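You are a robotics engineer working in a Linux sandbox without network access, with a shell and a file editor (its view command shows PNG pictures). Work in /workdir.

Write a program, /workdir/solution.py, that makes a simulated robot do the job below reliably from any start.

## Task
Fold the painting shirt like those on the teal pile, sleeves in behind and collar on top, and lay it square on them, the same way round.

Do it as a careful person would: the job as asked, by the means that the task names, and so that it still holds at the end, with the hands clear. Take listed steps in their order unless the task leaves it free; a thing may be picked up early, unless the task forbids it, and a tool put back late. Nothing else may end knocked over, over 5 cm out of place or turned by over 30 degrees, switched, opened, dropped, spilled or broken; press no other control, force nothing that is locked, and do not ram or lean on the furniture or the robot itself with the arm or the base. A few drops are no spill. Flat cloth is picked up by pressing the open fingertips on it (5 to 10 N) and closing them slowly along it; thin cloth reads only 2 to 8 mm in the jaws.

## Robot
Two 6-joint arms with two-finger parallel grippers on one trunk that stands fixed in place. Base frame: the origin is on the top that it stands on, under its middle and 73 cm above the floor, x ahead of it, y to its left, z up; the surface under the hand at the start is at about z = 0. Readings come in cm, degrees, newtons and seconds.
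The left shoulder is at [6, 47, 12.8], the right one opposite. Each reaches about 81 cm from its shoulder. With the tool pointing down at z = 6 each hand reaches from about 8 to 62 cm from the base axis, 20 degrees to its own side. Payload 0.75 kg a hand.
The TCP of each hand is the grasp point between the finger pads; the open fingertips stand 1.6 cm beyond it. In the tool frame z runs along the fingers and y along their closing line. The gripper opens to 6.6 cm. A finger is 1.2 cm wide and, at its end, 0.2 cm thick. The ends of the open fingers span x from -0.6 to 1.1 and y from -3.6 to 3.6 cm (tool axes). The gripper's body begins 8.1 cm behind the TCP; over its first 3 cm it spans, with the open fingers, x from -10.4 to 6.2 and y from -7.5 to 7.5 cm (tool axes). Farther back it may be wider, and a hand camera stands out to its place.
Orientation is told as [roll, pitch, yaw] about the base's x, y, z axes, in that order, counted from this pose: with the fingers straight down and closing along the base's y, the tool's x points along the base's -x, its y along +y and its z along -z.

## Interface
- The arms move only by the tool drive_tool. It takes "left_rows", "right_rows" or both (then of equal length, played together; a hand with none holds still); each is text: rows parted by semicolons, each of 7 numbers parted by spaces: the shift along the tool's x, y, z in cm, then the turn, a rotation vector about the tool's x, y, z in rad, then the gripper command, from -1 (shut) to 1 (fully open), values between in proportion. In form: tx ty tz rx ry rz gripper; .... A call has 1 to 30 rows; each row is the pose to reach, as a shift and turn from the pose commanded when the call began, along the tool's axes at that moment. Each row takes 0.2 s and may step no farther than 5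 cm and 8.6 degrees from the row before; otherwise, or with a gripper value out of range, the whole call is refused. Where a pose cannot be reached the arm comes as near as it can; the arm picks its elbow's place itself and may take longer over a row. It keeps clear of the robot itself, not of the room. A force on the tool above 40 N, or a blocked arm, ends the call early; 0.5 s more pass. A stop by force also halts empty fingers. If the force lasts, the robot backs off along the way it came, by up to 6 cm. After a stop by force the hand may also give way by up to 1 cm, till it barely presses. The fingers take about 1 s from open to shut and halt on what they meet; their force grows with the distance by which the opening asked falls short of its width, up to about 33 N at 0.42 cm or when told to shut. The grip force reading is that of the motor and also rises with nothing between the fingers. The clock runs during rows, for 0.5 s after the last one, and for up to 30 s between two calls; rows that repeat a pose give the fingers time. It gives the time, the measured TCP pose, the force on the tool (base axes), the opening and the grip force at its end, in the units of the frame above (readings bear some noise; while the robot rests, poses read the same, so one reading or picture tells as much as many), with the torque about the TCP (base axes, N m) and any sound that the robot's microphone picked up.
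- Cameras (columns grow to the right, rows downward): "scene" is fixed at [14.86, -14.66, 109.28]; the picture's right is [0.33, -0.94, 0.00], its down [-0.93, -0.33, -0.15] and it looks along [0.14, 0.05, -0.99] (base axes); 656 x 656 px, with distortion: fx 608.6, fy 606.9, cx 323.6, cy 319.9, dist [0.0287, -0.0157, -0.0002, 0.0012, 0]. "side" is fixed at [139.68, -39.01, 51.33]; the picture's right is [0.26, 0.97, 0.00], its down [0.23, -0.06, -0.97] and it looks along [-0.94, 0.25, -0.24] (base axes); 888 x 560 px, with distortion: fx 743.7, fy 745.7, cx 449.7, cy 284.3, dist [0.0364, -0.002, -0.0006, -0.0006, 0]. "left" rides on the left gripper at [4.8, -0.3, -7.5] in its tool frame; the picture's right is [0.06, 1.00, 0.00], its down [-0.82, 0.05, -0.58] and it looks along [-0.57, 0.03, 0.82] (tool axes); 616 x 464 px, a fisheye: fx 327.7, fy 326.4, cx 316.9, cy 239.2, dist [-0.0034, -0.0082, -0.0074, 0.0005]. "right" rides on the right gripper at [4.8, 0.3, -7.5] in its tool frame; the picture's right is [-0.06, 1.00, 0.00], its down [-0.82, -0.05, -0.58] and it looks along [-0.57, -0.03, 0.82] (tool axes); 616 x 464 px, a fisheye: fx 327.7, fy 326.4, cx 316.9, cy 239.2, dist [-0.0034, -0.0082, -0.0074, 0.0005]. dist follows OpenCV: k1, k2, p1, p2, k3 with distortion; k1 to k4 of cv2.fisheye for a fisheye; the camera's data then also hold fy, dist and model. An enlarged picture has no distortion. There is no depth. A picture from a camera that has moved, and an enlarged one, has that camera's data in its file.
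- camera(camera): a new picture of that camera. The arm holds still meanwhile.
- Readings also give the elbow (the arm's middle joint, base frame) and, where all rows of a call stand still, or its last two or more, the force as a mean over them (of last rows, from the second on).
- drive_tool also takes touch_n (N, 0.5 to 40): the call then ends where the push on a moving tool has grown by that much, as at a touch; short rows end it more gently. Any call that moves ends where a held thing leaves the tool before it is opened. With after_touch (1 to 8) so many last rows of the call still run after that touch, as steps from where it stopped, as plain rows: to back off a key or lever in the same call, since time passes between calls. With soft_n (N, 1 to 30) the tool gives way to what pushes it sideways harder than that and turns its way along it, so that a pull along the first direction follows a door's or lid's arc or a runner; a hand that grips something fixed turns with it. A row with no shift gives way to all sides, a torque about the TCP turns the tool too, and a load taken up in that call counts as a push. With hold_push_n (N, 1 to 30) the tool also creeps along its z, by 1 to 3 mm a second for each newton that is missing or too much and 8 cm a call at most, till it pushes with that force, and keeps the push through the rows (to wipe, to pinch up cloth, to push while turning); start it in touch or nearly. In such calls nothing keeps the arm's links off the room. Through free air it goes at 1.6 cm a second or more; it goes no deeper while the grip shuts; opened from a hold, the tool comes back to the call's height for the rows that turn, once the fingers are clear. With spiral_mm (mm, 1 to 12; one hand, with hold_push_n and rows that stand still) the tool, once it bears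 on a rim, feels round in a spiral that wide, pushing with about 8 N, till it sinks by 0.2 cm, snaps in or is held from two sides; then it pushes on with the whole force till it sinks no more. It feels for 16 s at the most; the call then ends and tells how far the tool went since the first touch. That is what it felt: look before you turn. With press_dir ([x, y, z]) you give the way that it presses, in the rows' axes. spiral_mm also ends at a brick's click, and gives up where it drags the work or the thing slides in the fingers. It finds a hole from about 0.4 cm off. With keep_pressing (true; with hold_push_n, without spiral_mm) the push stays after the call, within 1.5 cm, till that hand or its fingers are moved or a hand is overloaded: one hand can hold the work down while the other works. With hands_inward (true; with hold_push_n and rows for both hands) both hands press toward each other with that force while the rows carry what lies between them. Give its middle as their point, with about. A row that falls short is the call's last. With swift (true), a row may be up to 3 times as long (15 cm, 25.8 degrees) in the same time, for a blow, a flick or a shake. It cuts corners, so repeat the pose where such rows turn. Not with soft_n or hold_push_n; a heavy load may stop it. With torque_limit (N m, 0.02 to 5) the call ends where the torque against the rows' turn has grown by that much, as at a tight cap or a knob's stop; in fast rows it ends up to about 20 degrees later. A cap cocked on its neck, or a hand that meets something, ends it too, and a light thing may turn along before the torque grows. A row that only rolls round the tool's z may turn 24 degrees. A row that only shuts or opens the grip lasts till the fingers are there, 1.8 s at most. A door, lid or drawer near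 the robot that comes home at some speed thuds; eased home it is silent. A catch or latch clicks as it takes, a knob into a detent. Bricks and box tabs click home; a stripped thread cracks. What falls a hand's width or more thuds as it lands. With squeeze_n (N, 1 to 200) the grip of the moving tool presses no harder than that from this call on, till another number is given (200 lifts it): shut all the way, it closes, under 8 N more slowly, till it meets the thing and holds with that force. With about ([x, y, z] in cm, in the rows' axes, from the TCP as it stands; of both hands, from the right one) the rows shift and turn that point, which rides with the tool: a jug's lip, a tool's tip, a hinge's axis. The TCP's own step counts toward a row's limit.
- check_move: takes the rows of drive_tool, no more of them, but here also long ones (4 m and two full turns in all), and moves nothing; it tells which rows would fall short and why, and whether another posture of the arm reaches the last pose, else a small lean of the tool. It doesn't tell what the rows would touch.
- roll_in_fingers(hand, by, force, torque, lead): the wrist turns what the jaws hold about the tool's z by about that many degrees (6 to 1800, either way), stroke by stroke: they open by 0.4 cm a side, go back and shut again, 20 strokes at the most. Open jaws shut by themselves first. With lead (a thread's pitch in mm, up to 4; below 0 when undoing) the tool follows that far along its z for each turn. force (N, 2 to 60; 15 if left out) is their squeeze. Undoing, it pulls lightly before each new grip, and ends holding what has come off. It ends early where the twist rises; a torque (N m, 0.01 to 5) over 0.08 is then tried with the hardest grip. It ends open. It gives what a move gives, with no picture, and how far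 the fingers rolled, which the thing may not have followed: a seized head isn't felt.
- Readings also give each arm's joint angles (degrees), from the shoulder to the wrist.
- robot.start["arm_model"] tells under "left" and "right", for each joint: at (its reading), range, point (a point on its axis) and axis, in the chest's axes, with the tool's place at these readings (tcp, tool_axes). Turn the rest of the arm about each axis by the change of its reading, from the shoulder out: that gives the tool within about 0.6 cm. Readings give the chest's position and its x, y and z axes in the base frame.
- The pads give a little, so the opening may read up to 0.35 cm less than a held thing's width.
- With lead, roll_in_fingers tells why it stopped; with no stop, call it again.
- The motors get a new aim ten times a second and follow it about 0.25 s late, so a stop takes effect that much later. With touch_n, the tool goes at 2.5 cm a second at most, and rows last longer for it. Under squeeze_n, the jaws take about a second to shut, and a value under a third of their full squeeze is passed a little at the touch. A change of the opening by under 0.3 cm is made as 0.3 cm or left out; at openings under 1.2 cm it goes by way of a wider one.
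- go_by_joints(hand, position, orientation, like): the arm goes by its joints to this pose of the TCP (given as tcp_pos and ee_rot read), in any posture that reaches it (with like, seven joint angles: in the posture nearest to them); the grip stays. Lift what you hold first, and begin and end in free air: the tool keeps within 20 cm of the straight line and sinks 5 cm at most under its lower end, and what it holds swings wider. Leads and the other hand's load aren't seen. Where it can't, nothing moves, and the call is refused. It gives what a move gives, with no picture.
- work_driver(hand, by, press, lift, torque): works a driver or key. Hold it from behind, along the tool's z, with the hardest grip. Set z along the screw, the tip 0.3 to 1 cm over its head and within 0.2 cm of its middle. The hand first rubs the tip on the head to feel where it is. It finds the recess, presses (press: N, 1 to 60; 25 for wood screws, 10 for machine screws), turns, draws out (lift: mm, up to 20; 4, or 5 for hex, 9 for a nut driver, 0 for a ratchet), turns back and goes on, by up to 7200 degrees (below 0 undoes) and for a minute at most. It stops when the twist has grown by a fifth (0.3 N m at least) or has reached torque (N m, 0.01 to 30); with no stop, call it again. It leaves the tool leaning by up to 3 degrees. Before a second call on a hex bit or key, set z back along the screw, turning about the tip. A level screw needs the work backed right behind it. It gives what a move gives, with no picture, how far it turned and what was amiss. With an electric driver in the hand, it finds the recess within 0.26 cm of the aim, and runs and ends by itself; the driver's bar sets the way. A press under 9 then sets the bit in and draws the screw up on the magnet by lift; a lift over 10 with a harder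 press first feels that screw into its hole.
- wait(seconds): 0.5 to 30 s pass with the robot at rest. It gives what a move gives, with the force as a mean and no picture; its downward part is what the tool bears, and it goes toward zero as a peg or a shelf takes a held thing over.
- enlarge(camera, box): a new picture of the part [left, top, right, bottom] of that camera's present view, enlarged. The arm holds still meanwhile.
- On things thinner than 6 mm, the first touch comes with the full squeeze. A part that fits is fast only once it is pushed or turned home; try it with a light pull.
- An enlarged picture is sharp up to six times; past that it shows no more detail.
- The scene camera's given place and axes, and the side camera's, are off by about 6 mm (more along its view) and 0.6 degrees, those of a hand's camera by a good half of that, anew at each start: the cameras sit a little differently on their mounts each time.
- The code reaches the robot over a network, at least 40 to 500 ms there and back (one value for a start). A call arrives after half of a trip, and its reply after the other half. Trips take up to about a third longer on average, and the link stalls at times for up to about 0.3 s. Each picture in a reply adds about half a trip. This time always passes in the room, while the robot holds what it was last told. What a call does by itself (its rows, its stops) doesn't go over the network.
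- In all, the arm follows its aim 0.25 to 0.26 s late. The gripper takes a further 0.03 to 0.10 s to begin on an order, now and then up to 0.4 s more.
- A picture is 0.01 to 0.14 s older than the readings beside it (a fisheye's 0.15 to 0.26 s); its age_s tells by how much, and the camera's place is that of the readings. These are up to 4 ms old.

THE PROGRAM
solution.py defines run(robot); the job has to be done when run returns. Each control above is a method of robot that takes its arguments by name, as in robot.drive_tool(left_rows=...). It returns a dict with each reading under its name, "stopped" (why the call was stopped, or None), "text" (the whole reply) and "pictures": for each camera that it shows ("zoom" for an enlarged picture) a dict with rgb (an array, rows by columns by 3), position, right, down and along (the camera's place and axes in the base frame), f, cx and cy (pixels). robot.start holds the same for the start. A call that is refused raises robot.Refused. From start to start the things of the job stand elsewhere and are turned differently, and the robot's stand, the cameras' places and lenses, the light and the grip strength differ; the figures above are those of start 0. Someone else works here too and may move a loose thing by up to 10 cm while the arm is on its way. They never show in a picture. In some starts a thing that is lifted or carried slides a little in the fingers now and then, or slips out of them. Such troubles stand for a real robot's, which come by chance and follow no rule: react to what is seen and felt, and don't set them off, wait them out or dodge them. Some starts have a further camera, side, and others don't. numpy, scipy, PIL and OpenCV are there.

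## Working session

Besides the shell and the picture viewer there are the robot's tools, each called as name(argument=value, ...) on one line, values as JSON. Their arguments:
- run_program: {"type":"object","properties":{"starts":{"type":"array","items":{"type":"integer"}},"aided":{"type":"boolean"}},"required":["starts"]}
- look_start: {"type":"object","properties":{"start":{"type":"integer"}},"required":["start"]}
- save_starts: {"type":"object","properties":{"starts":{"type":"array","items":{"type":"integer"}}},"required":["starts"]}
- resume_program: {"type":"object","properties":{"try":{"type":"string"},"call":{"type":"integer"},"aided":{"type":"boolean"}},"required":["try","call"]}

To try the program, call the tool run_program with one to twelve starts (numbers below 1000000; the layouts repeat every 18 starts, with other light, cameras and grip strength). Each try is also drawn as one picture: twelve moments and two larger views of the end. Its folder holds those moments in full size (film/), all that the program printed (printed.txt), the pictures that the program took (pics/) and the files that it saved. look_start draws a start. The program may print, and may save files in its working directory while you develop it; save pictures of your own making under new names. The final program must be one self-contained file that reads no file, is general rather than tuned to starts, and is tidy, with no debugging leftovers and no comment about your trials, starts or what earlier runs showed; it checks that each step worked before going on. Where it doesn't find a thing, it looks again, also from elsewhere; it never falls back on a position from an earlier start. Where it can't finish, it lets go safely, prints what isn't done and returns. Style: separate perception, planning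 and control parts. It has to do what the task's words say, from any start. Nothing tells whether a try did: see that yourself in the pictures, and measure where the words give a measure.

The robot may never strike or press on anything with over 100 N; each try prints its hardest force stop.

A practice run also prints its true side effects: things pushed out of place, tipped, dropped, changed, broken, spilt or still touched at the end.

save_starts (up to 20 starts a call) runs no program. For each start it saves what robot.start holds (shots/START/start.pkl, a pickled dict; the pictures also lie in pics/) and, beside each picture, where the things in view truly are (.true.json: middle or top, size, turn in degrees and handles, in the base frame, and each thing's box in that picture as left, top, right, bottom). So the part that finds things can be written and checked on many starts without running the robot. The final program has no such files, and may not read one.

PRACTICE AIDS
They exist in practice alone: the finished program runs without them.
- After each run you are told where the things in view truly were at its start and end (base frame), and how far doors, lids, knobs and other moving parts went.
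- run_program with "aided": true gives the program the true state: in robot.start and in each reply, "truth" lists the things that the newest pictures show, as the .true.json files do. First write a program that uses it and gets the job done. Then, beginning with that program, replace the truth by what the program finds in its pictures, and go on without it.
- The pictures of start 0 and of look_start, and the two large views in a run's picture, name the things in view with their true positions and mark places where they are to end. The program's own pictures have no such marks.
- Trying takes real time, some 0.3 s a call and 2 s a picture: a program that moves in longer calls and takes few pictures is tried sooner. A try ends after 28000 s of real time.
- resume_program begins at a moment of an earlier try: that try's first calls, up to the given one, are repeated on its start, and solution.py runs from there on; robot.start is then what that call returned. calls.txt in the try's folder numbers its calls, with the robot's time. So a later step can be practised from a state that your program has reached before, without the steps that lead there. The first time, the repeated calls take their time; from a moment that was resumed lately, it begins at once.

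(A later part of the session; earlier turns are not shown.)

```bash
cd /workdir; ls; ls runs | tail -5; wc -l dev/s*.py dev/dbg.py; for s in 0 1; do echo == $s; cat runs/049_start$s/log.txt; done
```

```text
__pycache__
dev
pics
runs
shots
solution.py
start0
048_start1
048_start2
048_start3
049_start0
049_start1
   74 dev/s1_head.py
  474 dev/s2_see.py
  307 dev/s3_control.py
  320 dev/s4_plan.py
  300 dev/s5_job.py
   95 dev/dbg.py
 1570 total
== 0
## (44, -10) [0.0,0.0]
    drive #4 t7.0 n4  r tip[43.9,-10.1,4.5] err[-0.1,-0.1,-0.0] F[2.0,2.0,3.0] o6.60 
    drive #5 t8.4 n3  r tip[43.9,-10.1,1.0] err[-0.1,-0.1,-0.0] F[1.0,2.0,4.0] o4.60 
    drive #6 t10.3 n5 7 r tip[43.9,-10.1,-0.1] err[-0.1,-0.1,-1.1] F[-1.0,1.0,14.0] o4.56 
    drive #7 t12.7 n4 7 r tip[45.1,-10.9,-0.1] err[1.1,-0.9,-1.1] F[10.0,0.0,9.0] o0.00 
    drive #8 t13.7 n1  r tip[44.4,-9.8,2.3] err[0.4,0.2,0.3] F[-9.0,-9.0,-1.0] o0.00 
    drive #9 t14.8 n1  r tip[44.3,-9.8,3.3] err[0.4,0.3,0.3] F[-7.0,-7.0,-2.0] o0.00 
    drive #10 t16.1 n2  r tip[44.2,-10.0,4.2] err[0.2,0.1,-0.8] F[-2.0,-2.0,-5.0] o0.00 
    drive #11 t17.3 n2  r tip[44.1,-10.0,6.8] err[0.1,0.1,-1.2] F[-1.0,-0.0,-4.0] o0.00 
    drive #13 t20.1 n4  r tip[44.0,-10.1,1.9] err[-0.0,-0.1,-0.1] F[2.0,2.0,4.0] o0.00 
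    drive #14 t21.5 n3  r tip[44.2,-9.9,7.1] err[0.2,0.2,1.1] F[-4.0,-4.0,-4.0] o0.00 
    drive #15 t22.9 n3  r tip[43.9,-14.1,7.1] err[-0.0,-0.1,0.1] F[10.0,10.0,0.0] o0.00 
    drive #16 t24.3 n3  r tip[43.9,-18.1,5.1] err[0.0,-0.0,0.1] F[9.0,8.0,-1.0] o0.00 
    drive #17 t25.7 n3  r tip[43.9,-19.1,1.7] err[-0.1,-0.0,-0.3] F[2.0,2.0,3.0] o0.00 
    drive #18 t27.3 n4  r tip[44.2,-14.1,2.0] err[0.2,-0.1,-0.0] F[-10.0,-9.0,-1.0] o0.00 
    drive #19 t28.7 n3  r tip[44.2,-10.1,2.0] err[0.2,-0.1,0.0] F[-10.0,-9.0,-1.0] o0.00 
    drive #20 t30.3 n4  r tip[39.1,-10.2,2.1] err[0.2,-0.1,0.0] F[10.0,10.0,-1.0] o0.00 
    drive #21 t31.9 n4  r tip[44.0,-9.9,2.9] err[0.0,0.2,-0.1] F[-10.0,-9.0,-1.0] o0.00 
    drive #22 t33.3 n3  r tip[44.1,-9.9,13.4] err[0.1,0.2,-0.6] F[-2.0,-3.0,-4.0] o0.00 
## (45, -2) [15.0,22.0]
    drive #24 t36.7 n4  r tip[44.9,-2.2,4.4] err[-0.1,-0.2,-0.1] F[2.0,2.0,5.0] o6.56 
    drive #25 t38.2 n3  r tip[45.0,-2.1,0.9] err[-0.0,-0.1,-0.1] F[2.0,2.0,4.0] o4.56 
    drive #26 t40.0 n5 7 r tip[44.9,-2.1,0.5] err[-0.0,-0.1,-0.5] F[-3.0,-4.0,15.0] o4.58 
time: 40.0
left_tcp_pos: [29.02, 56.02, 32.38]
left_ee_rot: [-0.2, 0.5, 0.0]
left_contact_force: [-1.1, -0.4, -0.5]
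left_mean force: [-0.79, -0.45, -0.07]
left_torque: [0.03, 0.06, 0.02]
left_opening: 6.6
left_finger_force: 0.1
left_joint angles: [-21.3, -18.1, 0.0, 90.3, -0.1, 108.4, -21.4]
left_elbow: [2.59, 45.71, 43.19]
right_tcp_pos: [44.55, -2.72, 1.92]
right_ee_rot: [13.2, -23.1, 25.1]
right_contact_force: [-2.8, -4.1, 15.0]
right_mean force: [-1.93, -2.03, 11.29]
right_torque: [-0.6, 0.17, -0.14]
right_opening: 4.58
right_finger_force: 0.4
right_joint angles: [47.7, 37.4, 0.0, 78.6, 5.9, 37.9, 16.0]
right_elbow: [21.5, -30.0, 33.02]
right joints allow a turn about the tool's z of: [160.0, -190.0]
chest position: [-0.02, 0.01, 12.8]
chest axes: [[1.0, 0.0, 0.0002], [0.0, 1.0, 0.0], [-0.0002, 0.0, 1.0]]
    drive #27 t42.4 n4 7 r tip[45.1,-2.2,-0.1] err[0.1,-0.2,-1.1] F[-5.0,-5.0,5.0] o0.00 
time: 42.4
left_tcp_pos: [29.02, 56.03, 32.37]
left_ee_rot: [-0.2, 0.5, 0.0]
left_contact_force: [-0.6, 0.4, 0.4]
left_mean force: [-0.87, -0.45, -0.19]
left_torque: [-0.02, 0.04, 0.04]
left_opening: 6.6
left_finger_force: 0.1
left_joint angles: [-21.3, -18.1, 0.0, 90.3, -0.1, 108.4, -21.4]
left_elbow: [2.59, 45.71, 43.19]
right_tcp_pos: [44.68, -2.82, 1.3]
right_ee_rot: [13.0, -23.2, 25.2]
right_contact_force: [-4.7, -5.0, 4.7]
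right_mean force: [-0.7, -2.14, 5.51]
right_torque: [0.22, -0.08, -0.02]
right_opening: 0.0
right_finger_force: 25.7
right_joint angles: [47.6, 38.0, 0.0, 78.9, 5.9, 37.1, 15.7]
right_elbow: [21.59, -29.9, 32.8]
right joints allow a turn about the tool's z of: [160.0, -190.0]
chest position: [-0.02, 0.01, 12.8]
chest axes: [[1.0, 0.0, 0.0001], [0.0, 1.0, 0.0], [-0.0001, 0.0, 1.0]]
    drive #28 t43.4 n1  r tip[45.1,-2.1,1.4] err[0.1,-0.0,-0.5] F[-3.0,-4.0,-3.0] o0.00 
    drive #29 t44.4 n1  r tip[45.1,-2.0,2.1] err[0.2,0.1,-0.8] F[-2.0,-2.0,-4.0] o0.00 
    drive #30 t45.6 n2  r tip[45.1,-2.0,3.7] err[0.1,0.1,-1.2] F[-0.0,-0.0,-6.0] o0.00 
    drive #31 t46.9 n2  r tip[45.1,-1.9,6.8] err[0.2,0.1,-1.2] F[-0.0,-1.0,-5.0] o0.00 
    drive #33 t49.6 n4  r tip[44.9,-2.2,1.9] err[-0.0,-0.2,-0.1] F[2.0,3.0,4.0] o0.00 
    drive #34 t51.0 n3  r tip[45.1,-1.9,6.0] err[0.1,0.1,0.1] F[-1.0,-0.0,-5.0] o0.00 
    drive #35 t52.5 n3  r tip[44.9,-6.0,6.9] err[-0.0,0.1,-0.1] F[9.0,10.0,0.0] o0.00 
    drive #36 t53.9 n3  r tip[44.8,-10.0,4.9] err[-0.1,0.1,-0.0] F[8.0,8.0,-1.0] o0.00 
    drive #37 t55.3 n3  r tip[44.8,-11.0,1.8] err[-0.2,0.0,-0.2] F[2.0,2.0,4.0] o0.00 
    drive #38 t57.0 n4  r tip[45.1,-6.0,1.9] err[0.1,-0.0,-0.1] F[-7.0,-8.0,0.0] o0.00 
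    drive #39 t58.4 n3  r tip[45.1,-2.1,1.9] err[0.1,-0.1,-0.1] F[-8.0,-9.0,1.0] o0.00 
    drive #40 t60.0 n4  r tip[40.0,-2.1,1.8] err[0.1,-0.1,-0.1] F[8.0,9.0,-2.0] o0.00 
    drive #41 t61.6 n4  r tip[44.9,-2.0,2.8] err[-0.1,0.0,-0.1] F[-9.0,-9.0,-0.0] o0.00 
    drive #42 t63.1 n3  r tip[44.9,-1.8,14.1] err[-0.1,0.2,0.1] F[-0.0,-1.0,-6.0] o0.00 
## (9, -12) [-24.0,8.0]
    drive #44 t66.6 n4  r tip[9.1,-12.1,4.5] err[0.1,-0.1,-0.0] F[1.0,2.0,4.0] o6.60 
    drive #45 t68.2 n3  r tip[9.1,-12.2,0.9] err[0.1,-0.2,-0.1] F[1.0,1.0,4.0] o4.60 
    drive #46 t70.0 n5 7 r tip[9.0,-12.1,0.5] err[0.0,-0.1,-0.5] F[2.0,-3.0,17.0] o4.60 
    drive #47 t72.4 n4 7 r tip[9.1,-12.2,-0.3] err[0.1,-0.2,-1.3] F[2.0,-0.0,7.0] o0.00 
    drive #48 t73.4 n1  r tip[8.8,-12.1,0.6] err[-0.1,-0.1,-1.4] F[-0.0,-1.0,-5.0] o0.00 
    drive #49 t74.5 n1  r tip[8.8,-11.9,1.9] err[-0.1,0.2,-1.1] F[-0.0,-1.0,-5.0] o0.00 
    drive #50 t75.7 n2  r tip[8.8,-11.9,3.8] err[-0.2,0.2,-1.2] F[0.0,-1.0,-5.0] o0.00 
    drive #51 t76.9 n2  r tip[8.8,-11.9,6.9] err[-0.2,0.1,-1.1] F[-1.0,1.0,-5.0] o0.00 
    drive #53 t79.5 n4  r tip[9.0,-12.2,2.0] err[0.0,-0.2,-0.0] F[2.0,2.0,4.0] o0.00 
    drive #54 t80.9 n3  r tip[9.0,-11.8,6.1] err[0.0,0.3,0.1] F[0.0,-1.0,-5.0] o0.00 
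    drive #55 t82.3 n3  r tip[9.0,-15.9,7.0] err[-0.0,0.1,-0.0] F[3.0,8.0,-2.0] o0.00 
    drive #56 t83.7 n3  r tip[8.9,-20.0,5.1] err[-0.1,0.0,0.1] F[3.0,7.0,-1.0] o0.00 
    drive #57 t85.2 n3  r tip[9.0,-21.1,2.0] err[-0.0,-0.1,0.0] F[1.0,1.0,5.0] o0.00 
    drive #58 t86.8 n4  r tip[9.0,-15.8,2.0] err[0.0,0.2,0.0] F[-3.0,-6.0,0.0] o0.00 
    drive #59 t88.2 n3  r tip[9.0,-11.9,2.0] err[-0.0,0.1,0.0] F[-2.0,-8.0,0.0] o0.00 
    drive #60 t90.0 n4  r tip[4.1,-12.2,1.8] err[0.1,-0.1,-0.2] F[1.0,4.0,-0.0] o0.00 
    drive #61 t91.6 n4  r tip[8.7,-11.8,3.2] err[-0.2,0.3,0.2] F[-0.0,-1.0,-5.0] o0.00 
    drive #62 t93.0 n3  r tip[8.8,-11.9,14.0] err[-0.1,0.1,-0.0] F[-0.0,0.0,-5.0] o0.00 
## (30, -30) [0.0,0.0]
    drive #64 t96.3 n4  r tip[29.9,-30.1,4.5] err[-0.1,-0.1,0.0] F[0.0,1.0,4.0] o6.56 
    drive #65 t97.7 n3  r tip[30.0,-30.0,1.0] err[-0.0,-0.0,0.0] F[1.0,-0.0,4.0] o4.56 
    drive #66 t99.5 n5 7 r tip[30.0,-30.0,0.0] err[-0.0,-0.0,-1.0] F[-3.0,-1.0,27.0] o4.56 
    drive #67 t101.5 n4 7 r tip[29.8,-30.1,-0.0] err[-0.2,-0.1,-1.0] F[-0.0,-0.0,2.0] o0.00 
    drive #68 t102.5 n1  r tip[29.9,-30.0,1.2] err[-0.0,0.1,-0.8] F[-0.0,0.0,-5.0] o0.00 
    drive #69 t103.6 n1  r tip[30.1,-29.9,2.2] err[0.1,0.1,-0.8] F[-0.0,0.0,-6.0] o0.00 
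    drive #70 t104.8 n2  r tip[30.0,-29.9,4.2] err[0.1,0.1,-0.8] F[-1.0,-0.0,-6.0] o0.00 
    drive #71 t106.0 n2  r tip[30.0,-29.9,7.2] err[0.1,0.1,-0.8] F[-0.0,-0.0,-6.0] o0.00 
    drive #73 t108.7 n4  r tip[29.9,-30.1,2.0] err[-0.1,-0.1,-0.0] F[1.0,1.0,4.0] o0.00 
    drive #74 t110.1 n3  r tip[30.1,-29.9,6.0] err[0.2,0.1,0.0] F[-0.0,-0.0,-7.0] o0.00 
    drive #75 t111.5 n3  r tip[30.0,-33.8,7.1] err[0.1,0.2,0.1] F[7.0,4.0,-1.0] o0.00 
    drive #76 t113.0 n3  r tip[29.8,-37.9,5.0] err[-0.1,0.1,0.0] F[8.0,3.0,-1.0] o0.00 
    drive #77 t114.4 n3  r tip[29.8,-38.9,2.0] err[-0.2,0.1,-0.0] F[1.0,1.0,5.0] o0.00 
    drive #78 t116.0 n4  r tip[30.2,-34.0,2.0] err[0.2,-0.0,-0.1] F[-6.0,-4.0,0.0] o0.00 
    drive #79 t117.4 n3  r tip[30.2,-30.0,2.0] err[0.2,-0.0,-0.0] F[-6.0,-4.0,-1.0] o0.00 
    drive #80 t119.0 n4  r tip[25.1,-30.1,2.0] err[0.1,-0.1,-0.0] F[6.0,4.0,-2.0] o0.00 
    drive #81 t120.7 n4  r tip[30.1,-29.8,3.0] err[0.1,0.2,0.0] F[-6.0,-4.0,-1.0] o0.00 
    drive #82 t122.2 n3  r tip[30.0,-29.9,14.0] err[0.0,0.1,0.0] F[0.0,1.0,-5.0] o0.00 
## (16, -14) [0.0,0.0]
    drive #84 t125.6 n4  r tip[16.1,-14.2,4.5] err[0.1,-0.2,0.0] F[-0.0,1.0,3.0] o6.60 
    drive #85 t127.0 n3  r tip[16.1,-14.2,1.0] err[0.1,-0.2,0.0] F[1.0,2.0,4.0] o4.60 
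    drive #86 t128.8 n5 7 r tip[16.1,-14.2,-0.1] err[0.1,-0.2,-1.1] F[-0.0,-2.0,16.0] o4.64 
    drive #87 t131.2 n4 7 r tip[16.0,-14.4,-0.2] err[0.0,-0.4,-1.2] F[-0.0,0.0,3.0] o0.00 
    drive #88 t132.2 n1  r tip[16.1,-14.0,1.1] err[0.1,0.0,-0.9] F[-1.0,-1.0,-5.0] o0.00 
    drive #89 t133.3 n1  r tip[16.1,-14.0,2.0] err[0.1,0.1,-1.0] F[-0.0,-1.0,-6.0] o0.00 
    drive #90 t134.4 n2  r tip[16.1,-14.0,4.0] err[0.1,0.1,-1.0] F[-1.0,-0.0,-6.0] o0.00 
    drive #91 t135.7 n2  r tip[16.1,-14.0,7.1] err[0.1,0.1,-0.9] F[-0.0,-1.0,-6.0] o0.00 
    drive #93 t138.4 n4  r tip[16.0,-14.2,2.0] err[0.0,-0.2,0.0] F[0.0,2.0,4.0] o0.00 
    drive #94 t139.8 n3  r tip[16.0,-13.9,6.1] err[0.1,0.2,0.1] F[0.0,0.0,-5.0] o0.00 
    drive #95 t141.2 n3  r tip[15.9,-18.0,7.0] err[-0.1,0.0,-0.0] F[2.0,8.0,-1.0] o0.00 
    drive #96 t142.7 n3  r tip[15.9,-22.0,5.0] err[-0.1,0.1,-0.0] F[2.0,8.0,-1.0] o0.00 
    drive #97 t144.2 n3  r tip[16.0,-23.1,2.0] err[-0.0,-0.1,-0.0] F[1.0,2.0,4.0] o0.00 
    drive #98 t145.8 n4  r tip[16.1,-17.9,2.0] err[0.1,0.1,0.0] F[-2.0,-7.0,-0.0] o0.00 
    drive #99 t147.2 n3  r tip[16.2,-13.9,2.1] err[0.2,0.1,0.1] F[-2.0,-7.0,-0.0] o0.00 
    drive #100 t148.8 n4  r tip[11.1,-14.1,1.9] err[0.1,-0.1,-0.1] F[2.0,8.0,-2.0] o0.00 
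    drive #101 t150.5 n4  r tip[15.9,-13.9,3.0] err[-0.1,0.1,0.0] F[-2.0,-8.0,0.0] o0.00 
    drive #102 t152.0 n3  r tip[16.0,-14.0,14.0] err[-0.0,0.1,0.0] F[0.0,0.0,-5.0] o0.00 
END #102 real 106
== 1
## (44, -10) [0.0,0.0]
    drive #4 t5.7 n4  r tip[43.9,-10.1,4.3] err[-0.0,-0.1,-0.2] F[2.0,1.0,2.0] o6.60 
    drive #5 t7.0 n3  r tip[43.9,-10.1,0.7] err[-0.1,-0.1,-0.3] F[1.0,3.0,3.0] o4.59 
    drive #6 t8.6 n5 7 r tip[43.9,-10.1,0.1] err[-0.1,-0.1,-0.9] F[2.0,2.0,13.0] o4.59 
    drive #7 t10.8 n4 7 r tip[43.2,-9.6,0.0] err[-0.8,0.4,-1.0] F[-2.0,4.0,11.0] o0.00 
    drive #8 t11.6 n1  r tip[44.4,-9.7,2.8] err[0.4,0.3,0.8] F[-9.0,-7.0,-1.0] o0.00 
    drive #9 t12.3 n1  r tip[44.4,-9.7,3.8] err[0.4,0.3,0.8] F[-7.0,-6.0,-2.0] o0.00 
    drive #10 t13.3 n2  r tip[44.1,-9.9,4.5] err[0.2,0.1,-0.5] F[-2.0,-2.0,-4.0] o0.00 
    drive #11 t14.3 n2  r tip[44.2,-9.8,7.2] err[0.3,0.2,-0.8] F[-1.0,1.0,-5.0] o0.00 
    drive #13 t16.5 n4  r tip[43.9,-10.0,1.9] err[-0.0,-0.0,-0.1] F[2.0,2.0,3.0] o0.00 
    drive #14 t17.7 n3  r tip[44.1,-9.9,7.0] err[0.2,0.2,1.0] F[-2.0,-2.0,-4.0] o0.00 
    drive #15 t18.9 n3  r tip[43.9,-14.0,7.0] err[-0.1,0.1,-0.0] F[10.0,9.0,0.0] o0.00 
    drive #16 t20.1 n3  r tip[43.9,-17.9,5.0] err[-0.1,0.2,-0.0] F[10.0,8.0,-1.0] o0.00 
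    drive #17 t21.2 n3  r tip[43.6,-19.2,1.3] err[-0.4,-0.1,-0.7] F[4.0,3.0,1.0] o0.00 
    drive #18 t22.6 n4  r tip[44.0,-14.0,1.9] err[0.0,-0.0,-0.1] F[-9.0,-7.0,-0.0] o0.00 
    drive #19 t23.8 n3  r tip[44.1,-10.0,2.1] err[0.1,-0.0,0.1] F[-10.0,-9.0,-1.0] o0.00 
    drive #20 t25.2 n4  r tip[39.1,-10.2,2.1] err[0.1,-0.1,0.1] F[9.0,11.0,-1.0] o0.00 
    drive #21 t26.6 n4  r tip[44.1,-9.8,2.9] err[0.1,0.2,-0.1] F[-10.0,-10.0,-1.0] o0.00 
    drive #22 t27.8 n3  r tip[44.2,-9.7,13.6] err[0.2,0.3,-0.4] F[-3.0,-3.0,-4.0] o0.00 
## (45, -2) [15.0,22.0]
    drive #24 t30.7 n4  r tip[45.0,-2.4,4.4] err[-0.0,-0.3,-0.1] F[2.0,2.0,3.0] o6.60 
    drive #25 t31.9 n3  r tip[45.0,-2.3,0.8] err[-0.0,-0.3,-0.2] F[2.0,0.0,4.0] o4.59 
    drive #26 t33.5 n5 7 r tip[45.0,-2.2,0.6] err[0.0,-0.2,-0.4] F[-3.0,-5.0,10.0] o4.62 
time: 33.5
left_tcp_pos: [29.24, 56.08, 32.04]
left_ee_rot: [-0.5, 1.1, 0.1]
left_contact_force: [2.3, 0.8, 0.5]
left_mean force: [2.27, 0.95, 0.95]
left_torque: [0.05, 0.04, 0.03]
left_opening: 6.6
left_finger_force: 0.1
left_joint angles: [-21.4, -17.5, 0.0, 90.4, 0.1, 108.3, -21.4]
left_elbow: [2.89, 45.8, 43.22]
right_tcp_pos: [44.62, -2.79, 2.02]
right_ee_rot: [12.9, -23.3, 25.3]
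right_contact_force: [-3.0, -5.2, 9.7]
right_mean force: [-1.13, -1.83, 9.55]
right_torque: [-0.35, 0.04, -0.08]
right_opening: 4.62
right_finger_force: 0.2
right_joint angles: [47.7, 37.3, 0.0, 78.7, 5.5, 37.9, 16.1]
right_elbow: [21.4, -30.1, 33.08]
right joints allow a turn about the tool's z of: [160.0, -190.0]
chest position: [-0.01, 0.0, 12.81]
chest axes: [[1.0, 0.0, 0.0001], [0.0, 1.0, 0.0], [-0.0001, 0.0, 1.0]]
    drive #27 t35.6 n4 7 r tip[45.2,-2.5,0.1] err[0.2,-0.5,-0.9] F[-3.0,-6.0,10.0] o0.00 
time: 35.6
left_tcp_pos: [29.24, 56.08, 32.05]
left_ee_rot: [-0.5, 1.0, 0.1]
left_contact_force: [1.4, 0.2, 0.4]
left_mean force: [2.11, 0.41, 0.85]
left_torque: [-0.02, 0.07, 0.03]
left_opening: 6.6
left_finger_force: 0.1
left_joint angles: [-21.4, -17.5, 0.0, 90.4, 0.1, 108.3, -21.4]
left_elbow: [2.89, 45.8, 43.22]
right_tcp_pos: [44.81, -3.06, 1.56]
right_ee_rot: [12.6, -23.0, 25.2]
right_contact_force: [-2.7, -6.0, 9.5]
right_mean force: [-0.49, -3.77, 6.41]
right_torque: [-0.26, 0.22, 0.05]
right_opening: 0.0
right_finger_force: 25.9
right_joint angles: [47.4, 37.7, 0.0, 78.7, 5.4, 37.8, 16.1]
right_elbow: [21.58, -29.99, 32.91]
right joints allow a turn about the tool's z of: [160.0, -190.0]
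chest position: [-0.01, 0.0, 12.81]
chest axes: [[1.0, 0.0, 0.0001], [0.0, 1.0, 0.0], [-0.0001, 0.0, 1.0]]
    drive #28 t36.4 n1  r tip[45.3,-1.9,2.1] err[0.3,0.1,0.1] F[-4.0,-4.0,-2.0] o0.00 
    drive #29 t37.2 n1  r tip[45.3,-1.9,2.6] err[0.3,0.1,-0.4] F[-1.0,-2.0,-3.0] o0.00 
    drive #30 t38.2 n2  r tip[45.2,-1.9,4.2] err[0.3,0.1,-0.8] F[-0.0,0.0,-4.0] o0.00 
    drive #31 t39.1 n2  r tip[45.1,-2.0,7.2] err[0.2,0.0,-0.7] F[0.0,-1.0,-5.0] o0.00 
    drive #33 t41.4 n4  r tip[45.0,-2.2,1.6] err[-0.0,-0.1,-0.3] F[1.0,2.0,4.0] o0.00 
    drive #34 t42.5 n3  r tip[45.2,-1.8,5.9] err[0.2,0.3,-0.0] F[-1.0,1.0,-5.0] o0.00 
    drive #35 t43.7 n3  r tip[44.9,-6.0,6.9] err[-0.0,0.1,-0.0] F[8.0,8.0,0.0] o0.00 
    drive #36 t44.9 n3  r tip[44.6,-10.1,5.0] err[-0.3,-0.0,0.0] F[8.0,7.0,-1.0] o0.00 
    drive #37 t46.1 n3  r tip[44.5,-10.9,2.0] err[-0.5,0.1,-0.0] F[1.0,2.0,3.0] o0.00 
    drive #38 t47.4 n4  r tip[44.9,-6.2,2.0] err[-0.1,-0.2,0.0] F[-6.0,-7.0,-0.0] o0.00 
    drive #39 t48.6 n3  r tip[45.1,-2.0,2.0] err[0.2,0.0,-0.0] F[-7.0,-9.0,-1.0] o0.00 
    drive #40 t50.0 n4  r tip[40.0,-2.2,2.0] err[0.0,-0.1,-0.0] F[7.0,10.0,-2.0] o0.00 
    drive #41 t51.4 n4  r tip[44.8,-2.0,3.0] err[-0.2,-0.0,0.0] F[-8.0,-8.0,-1.0] o0.00 
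    drive #42 t52.6 n3  r tip[44.9,-1.8,14.0] err[-0.0,0.3,0.0] F[2.0,1.0,-4.0] o0.00 
## (9, -12) [-24.0,8.0]
    drive #44 t55.7 n4  r tip[8.9,-12.0,4.6] err[-0.1,-0.0,0.1] F[1.0,1.0,4.0] o6.60 
    drive #45 t56.9 n3  r tip[8.9,-12.1,1.1] err[-0.1,-0.1,0.1] F[0.0,2.0,4.0] o4.59 
    drive #46 t58.5 n5 7 r tip[8.9,-12.1,1.0] err[-0.1,-0.1,0.0] F[2.0,0.0,12.0] o4.59 
    drive #47 t60.6 n4 7 r tip[8.9,-12.1,0.4] err[-0.1,-0.1,-0.6] F[4.0,-2.0,11.0] o0.00 
    drive #48 t61.4 n1  r tip[8.8,-11.9,1.2] err[-0.2,0.2,-0.8] F[1.0,-2.0,-4.0] o0.00 
    drive #49 t62.2 n1  r tip[8.9,-11.6,2.4] err[-0.1,0.4,-0.6] F[-0.0,-0.0,-5.0] o0.00 
    drive #50 t63.2 n2  r tip[8.8,-11.7,4.4] err[-0.2,0.3,-0.6] F[-1.0,-0.0,-5.0] o0.00 
    drive #51 t64.1 n2  r tip[8.8,-11.8,7.5] err[-0.2,0.3,-0.5] F[0.0,-0.0,-6.0] o0.00 
    drive #53 t66.3 n4  r tip[8.9,-12.3,2.1] err[-0.1,-0.3,0.1] F[0.0,1.0,3.0] o0.00 
    drive #54 t67.5 n3  r tip[9.1,-11.7,6.0] err[0.1,0.3,0.0] F[0.0,-0.0,-6.0] o0.00 
    drive #55 t68.7 n3  r tip[9.2,-15.9,7.0] err[0.2,0.1,-0.0] F[2.0,8.0,-2.0] o0.00 
    drive #56 t69.8 n3  r tip[8.9,-20.1,5.0] err[-0.1,-0.1,-0.0] F[3.0,7.0,-1.0] o0.00 
    drive #57 t71.0 n3  r tip[9.0,-21.2,1.8] err[-0.0,-0.2,-0.2] F[-0.0,1.0,5.0] o0.00 
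    drive #58 t72.4 n4  r tip[9.0,-15.7,2.0] err[-0.0,0.3,-0.0] F[-2.0,-6.0,0.0] o0.00 
    drive #59 t73.5 n3  r tip[9.0,-11.8,2.1] err[0.0,0.2,0.1] F[-2.0,-6.0,1.0] o0.00 
    drive #60 t74.9 n4  r tip[4.1,-12.2,1.9] err[0.1,-0.2,-0.1] F[2.0,5.0,-0.0] o0.00 
    drive #61 t76.3 n4  r tip[8.8,-11.8,3.2] err[-0.2,0.2,0.2] F[-1.0,-1.0,-5.0] o0.00 
    drive #62 t77.5 n3  r tip[8.9,-12.0,14.0] err[-0.1,0.1,0.0] F[1.0,0.0,-6.0] o0.00 
## (30, -30) [0.0,0.0]
    drive #64 t80.3 n4  r tip[29.9,-30.1,4.6] err[-0.1,-0.1,0.1] F[1.0,-0.0,2.0] o6.54 
    drive #65 t81.5 n3  r tip[29.9,-30.1,1.0] err[-0.1,-0.1,0.0] F[0.0,1.0,4.0] o4.56 
    drive #66 t83.0 n5 7 r tip[29.9,-30.1,0.1] err[-0.1,-0.1,-0.9] F[-4.0,-3.0,25.0] o4.50 
    drive #67 t85.2 n4 7 r tip[29.7,-29.6,0.1] err[-0.3,0.4,-1.0] F[-5.0,5.0,9.0] o0.00 
    drive #68 t86.0 n1  r tip[30.2,-29.8,1.2] err[0.2,0.2,-0.8] F[0.0,-0.0,-5.0] o0.00 
    drive #69 t86.8 n1  r tip[30.1,-29.8,2.2] err[0.2,0.2,-0.8] F[-0.0,0.0,-6.0] o0.00 
    drive #70 t87.7 n2  r tip[30.1,-29.9,4.1] err[0.2,0.1,-0.9] F[-1.0,1.0,-6.0] o0.00 
    drive #71 t88.7 n2  r tip[30.1,-30.0,7.2] err[0.2,0.1,-0.8] F[-0.0,0.0,-6.0] o0.00 
    drive #73 t90.9 n4  r tip[29.8,-30.0,2.0] err[-0.1,0.0,0.0] F[0.0,1.0,4.0] o0.00 
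    drive #74 t92.0 n3  r tip[30.0,-29.9,6.1] err[0.0,0.2,0.1] F[-0.0,1.0,-6.0] o0.00 
    drive #75 t93.2 n3  r tip[29.9,-33.8,6.9] err[-0.1,0.2,-0.1] F[7.0,4.0,-2.0] o0.00 
    drive #76 t94.4 n3  r tip[29.9,-38.0,4.9] err[-0.1,0.0,-0.1] F[7.0,4.0,-0.0] o0.00 
    drive #77 t95.6 n3  r tip[29.9,-39.0,1.9] err[-0.1,0.0,-0.1] F[0.0,2.0,4.0] o0.00 
    drive #78 t97.1 n4  r tip[30.2,-34.2,2.1] err[0.2,-0.2,0.1] F[-6.0,-4.0,0.0] o0.00 
    drive #79 t98.3 n3  r tip[30.1,-30.1,2.1] err[0.1,-0.1,0.1] F[-4.0,-3.0,0.0] o0.00 
    drive #80 t99.7 n4  r tip[25.0,-30.2,2.0] err[0.0,-0.1,0.0] F[6.0,5.0,-2.0] o0.00 
    drive #81 t101.0 n4  r tip[30.3,-29.8,2.9] err[0.3,0.2,-0.1] F[-5.0,-4.0,-1.0] o0.00 
    drive #82 t102.2 n3  r tip[30.0,-30.0,14.0] err[0.0,0.1,0.0] F[1.0,-0.0,-4.0] o0.00 
## (16, -14) [0.0,0.0]
    drive #84 t105.2 n4  r tip[16.0,-13.9,4.5] err[0.0,0.1,-0.0] F[1.0,2.0,4.0] o6.60 
    drive #85 t106.3 n3  r tip[15.9,-14.2,1.0] err[-0.1,-0.2,-0.1] F[-1.0,2.0,3.0] o4.59 
    drive #86 t107.9 n5 7 r tip[15.9,-14.2,0.0] err[-0.1,-0.2,-1.0] F[-0.0,-0.0,23.0] o4.68 
    drive #87 t110.1 n4 7 r tip[15.9,-14.4,-0.0] err[-0.1,-0.4,-1.0] F[-1.0,-4.0,19.0] o0.00 
    drive #88 t111.1 n1  r tip[16.0,-14.0,1.2] err[0.0,0.1,-0.8] F[-0.0,-1.0,-4.0] o0.00 
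    drive #89 t111.8 n1  r tip[16.0,-13.9,1.8] err[0.0,0.1,-1.2] F[-1.0,-0.0,-5.0] o0.00 
    drive #90 t112.8 n2  r tip[16.1,-13.8,3.9] err[0.1,0.3,-1.1] F[0.0,0.0,-6.0] o0.00 
    drive #91 t113.8 n2  r tip[16.0,-13.9,6.9] err[0.0,0.2,-1.1] F[1.0,0.0,-6.0] o0.00 
    drive #93 t116.2 n4  r tip[16.0,-14.2,2.0] err[-0.0,-0.2,0.0] F[1.0,2.0,4.0] o0.00 
    drive #94 t117.3 n3  r tip[16.1,-13.9,6.2] err[0.1,0.2,0.2] F[-0.0,1.0,-5.0] o0.00 
    drive #95 t118.5 n3  r tip[15.9,-18.0,7.1] err[-0.0,0.0,0.1] F[2.0,8.0,-0.0] o0.00 
    drive #96 t119.7 n3  r tip[16.0,-22.1,5.1] err[0.0,-0.0,0.1] F[3.0,8.0,-0.0] o0.00 
    drive #97 t120.9 n3  r tip[15.9,-23.2,1.9] err[-0.1,-0.2,-0.1] F[-0.0,1.0,4.0] o0.00 
    drive #98 t122.2 n4  r tip[16.2,-17.9,2.1] err[0.2,0.1,0.1] F[-1.0,-6.0,-0.0] o0.00 
    drive #99 t123.4 n3  r tip[16.4,-13.8,2.1] err[0.4,0.2,0.1] F[-2.0,-6.0,0.0] o0.00 
    drive #100 t124.8 n4  r tip[11.3,-14.0,1.9] err[0.3,0.0,-0.1] F[2.0,7.0,-1.0] o0.00 
    drive #101 t126.2 n4  r tip[15.9,-13.7,3.1] err[-0.1,0.3,0.1] F[-3.0,-6.0,-1.0] o0.00 
    drive #102 t127.3 n3  r tip[16.1,-14.0,14.1] err[0.2,0.1,0.1] F[-0.0,-0.0,-4.0] o0.00 
END #102 real 89
```

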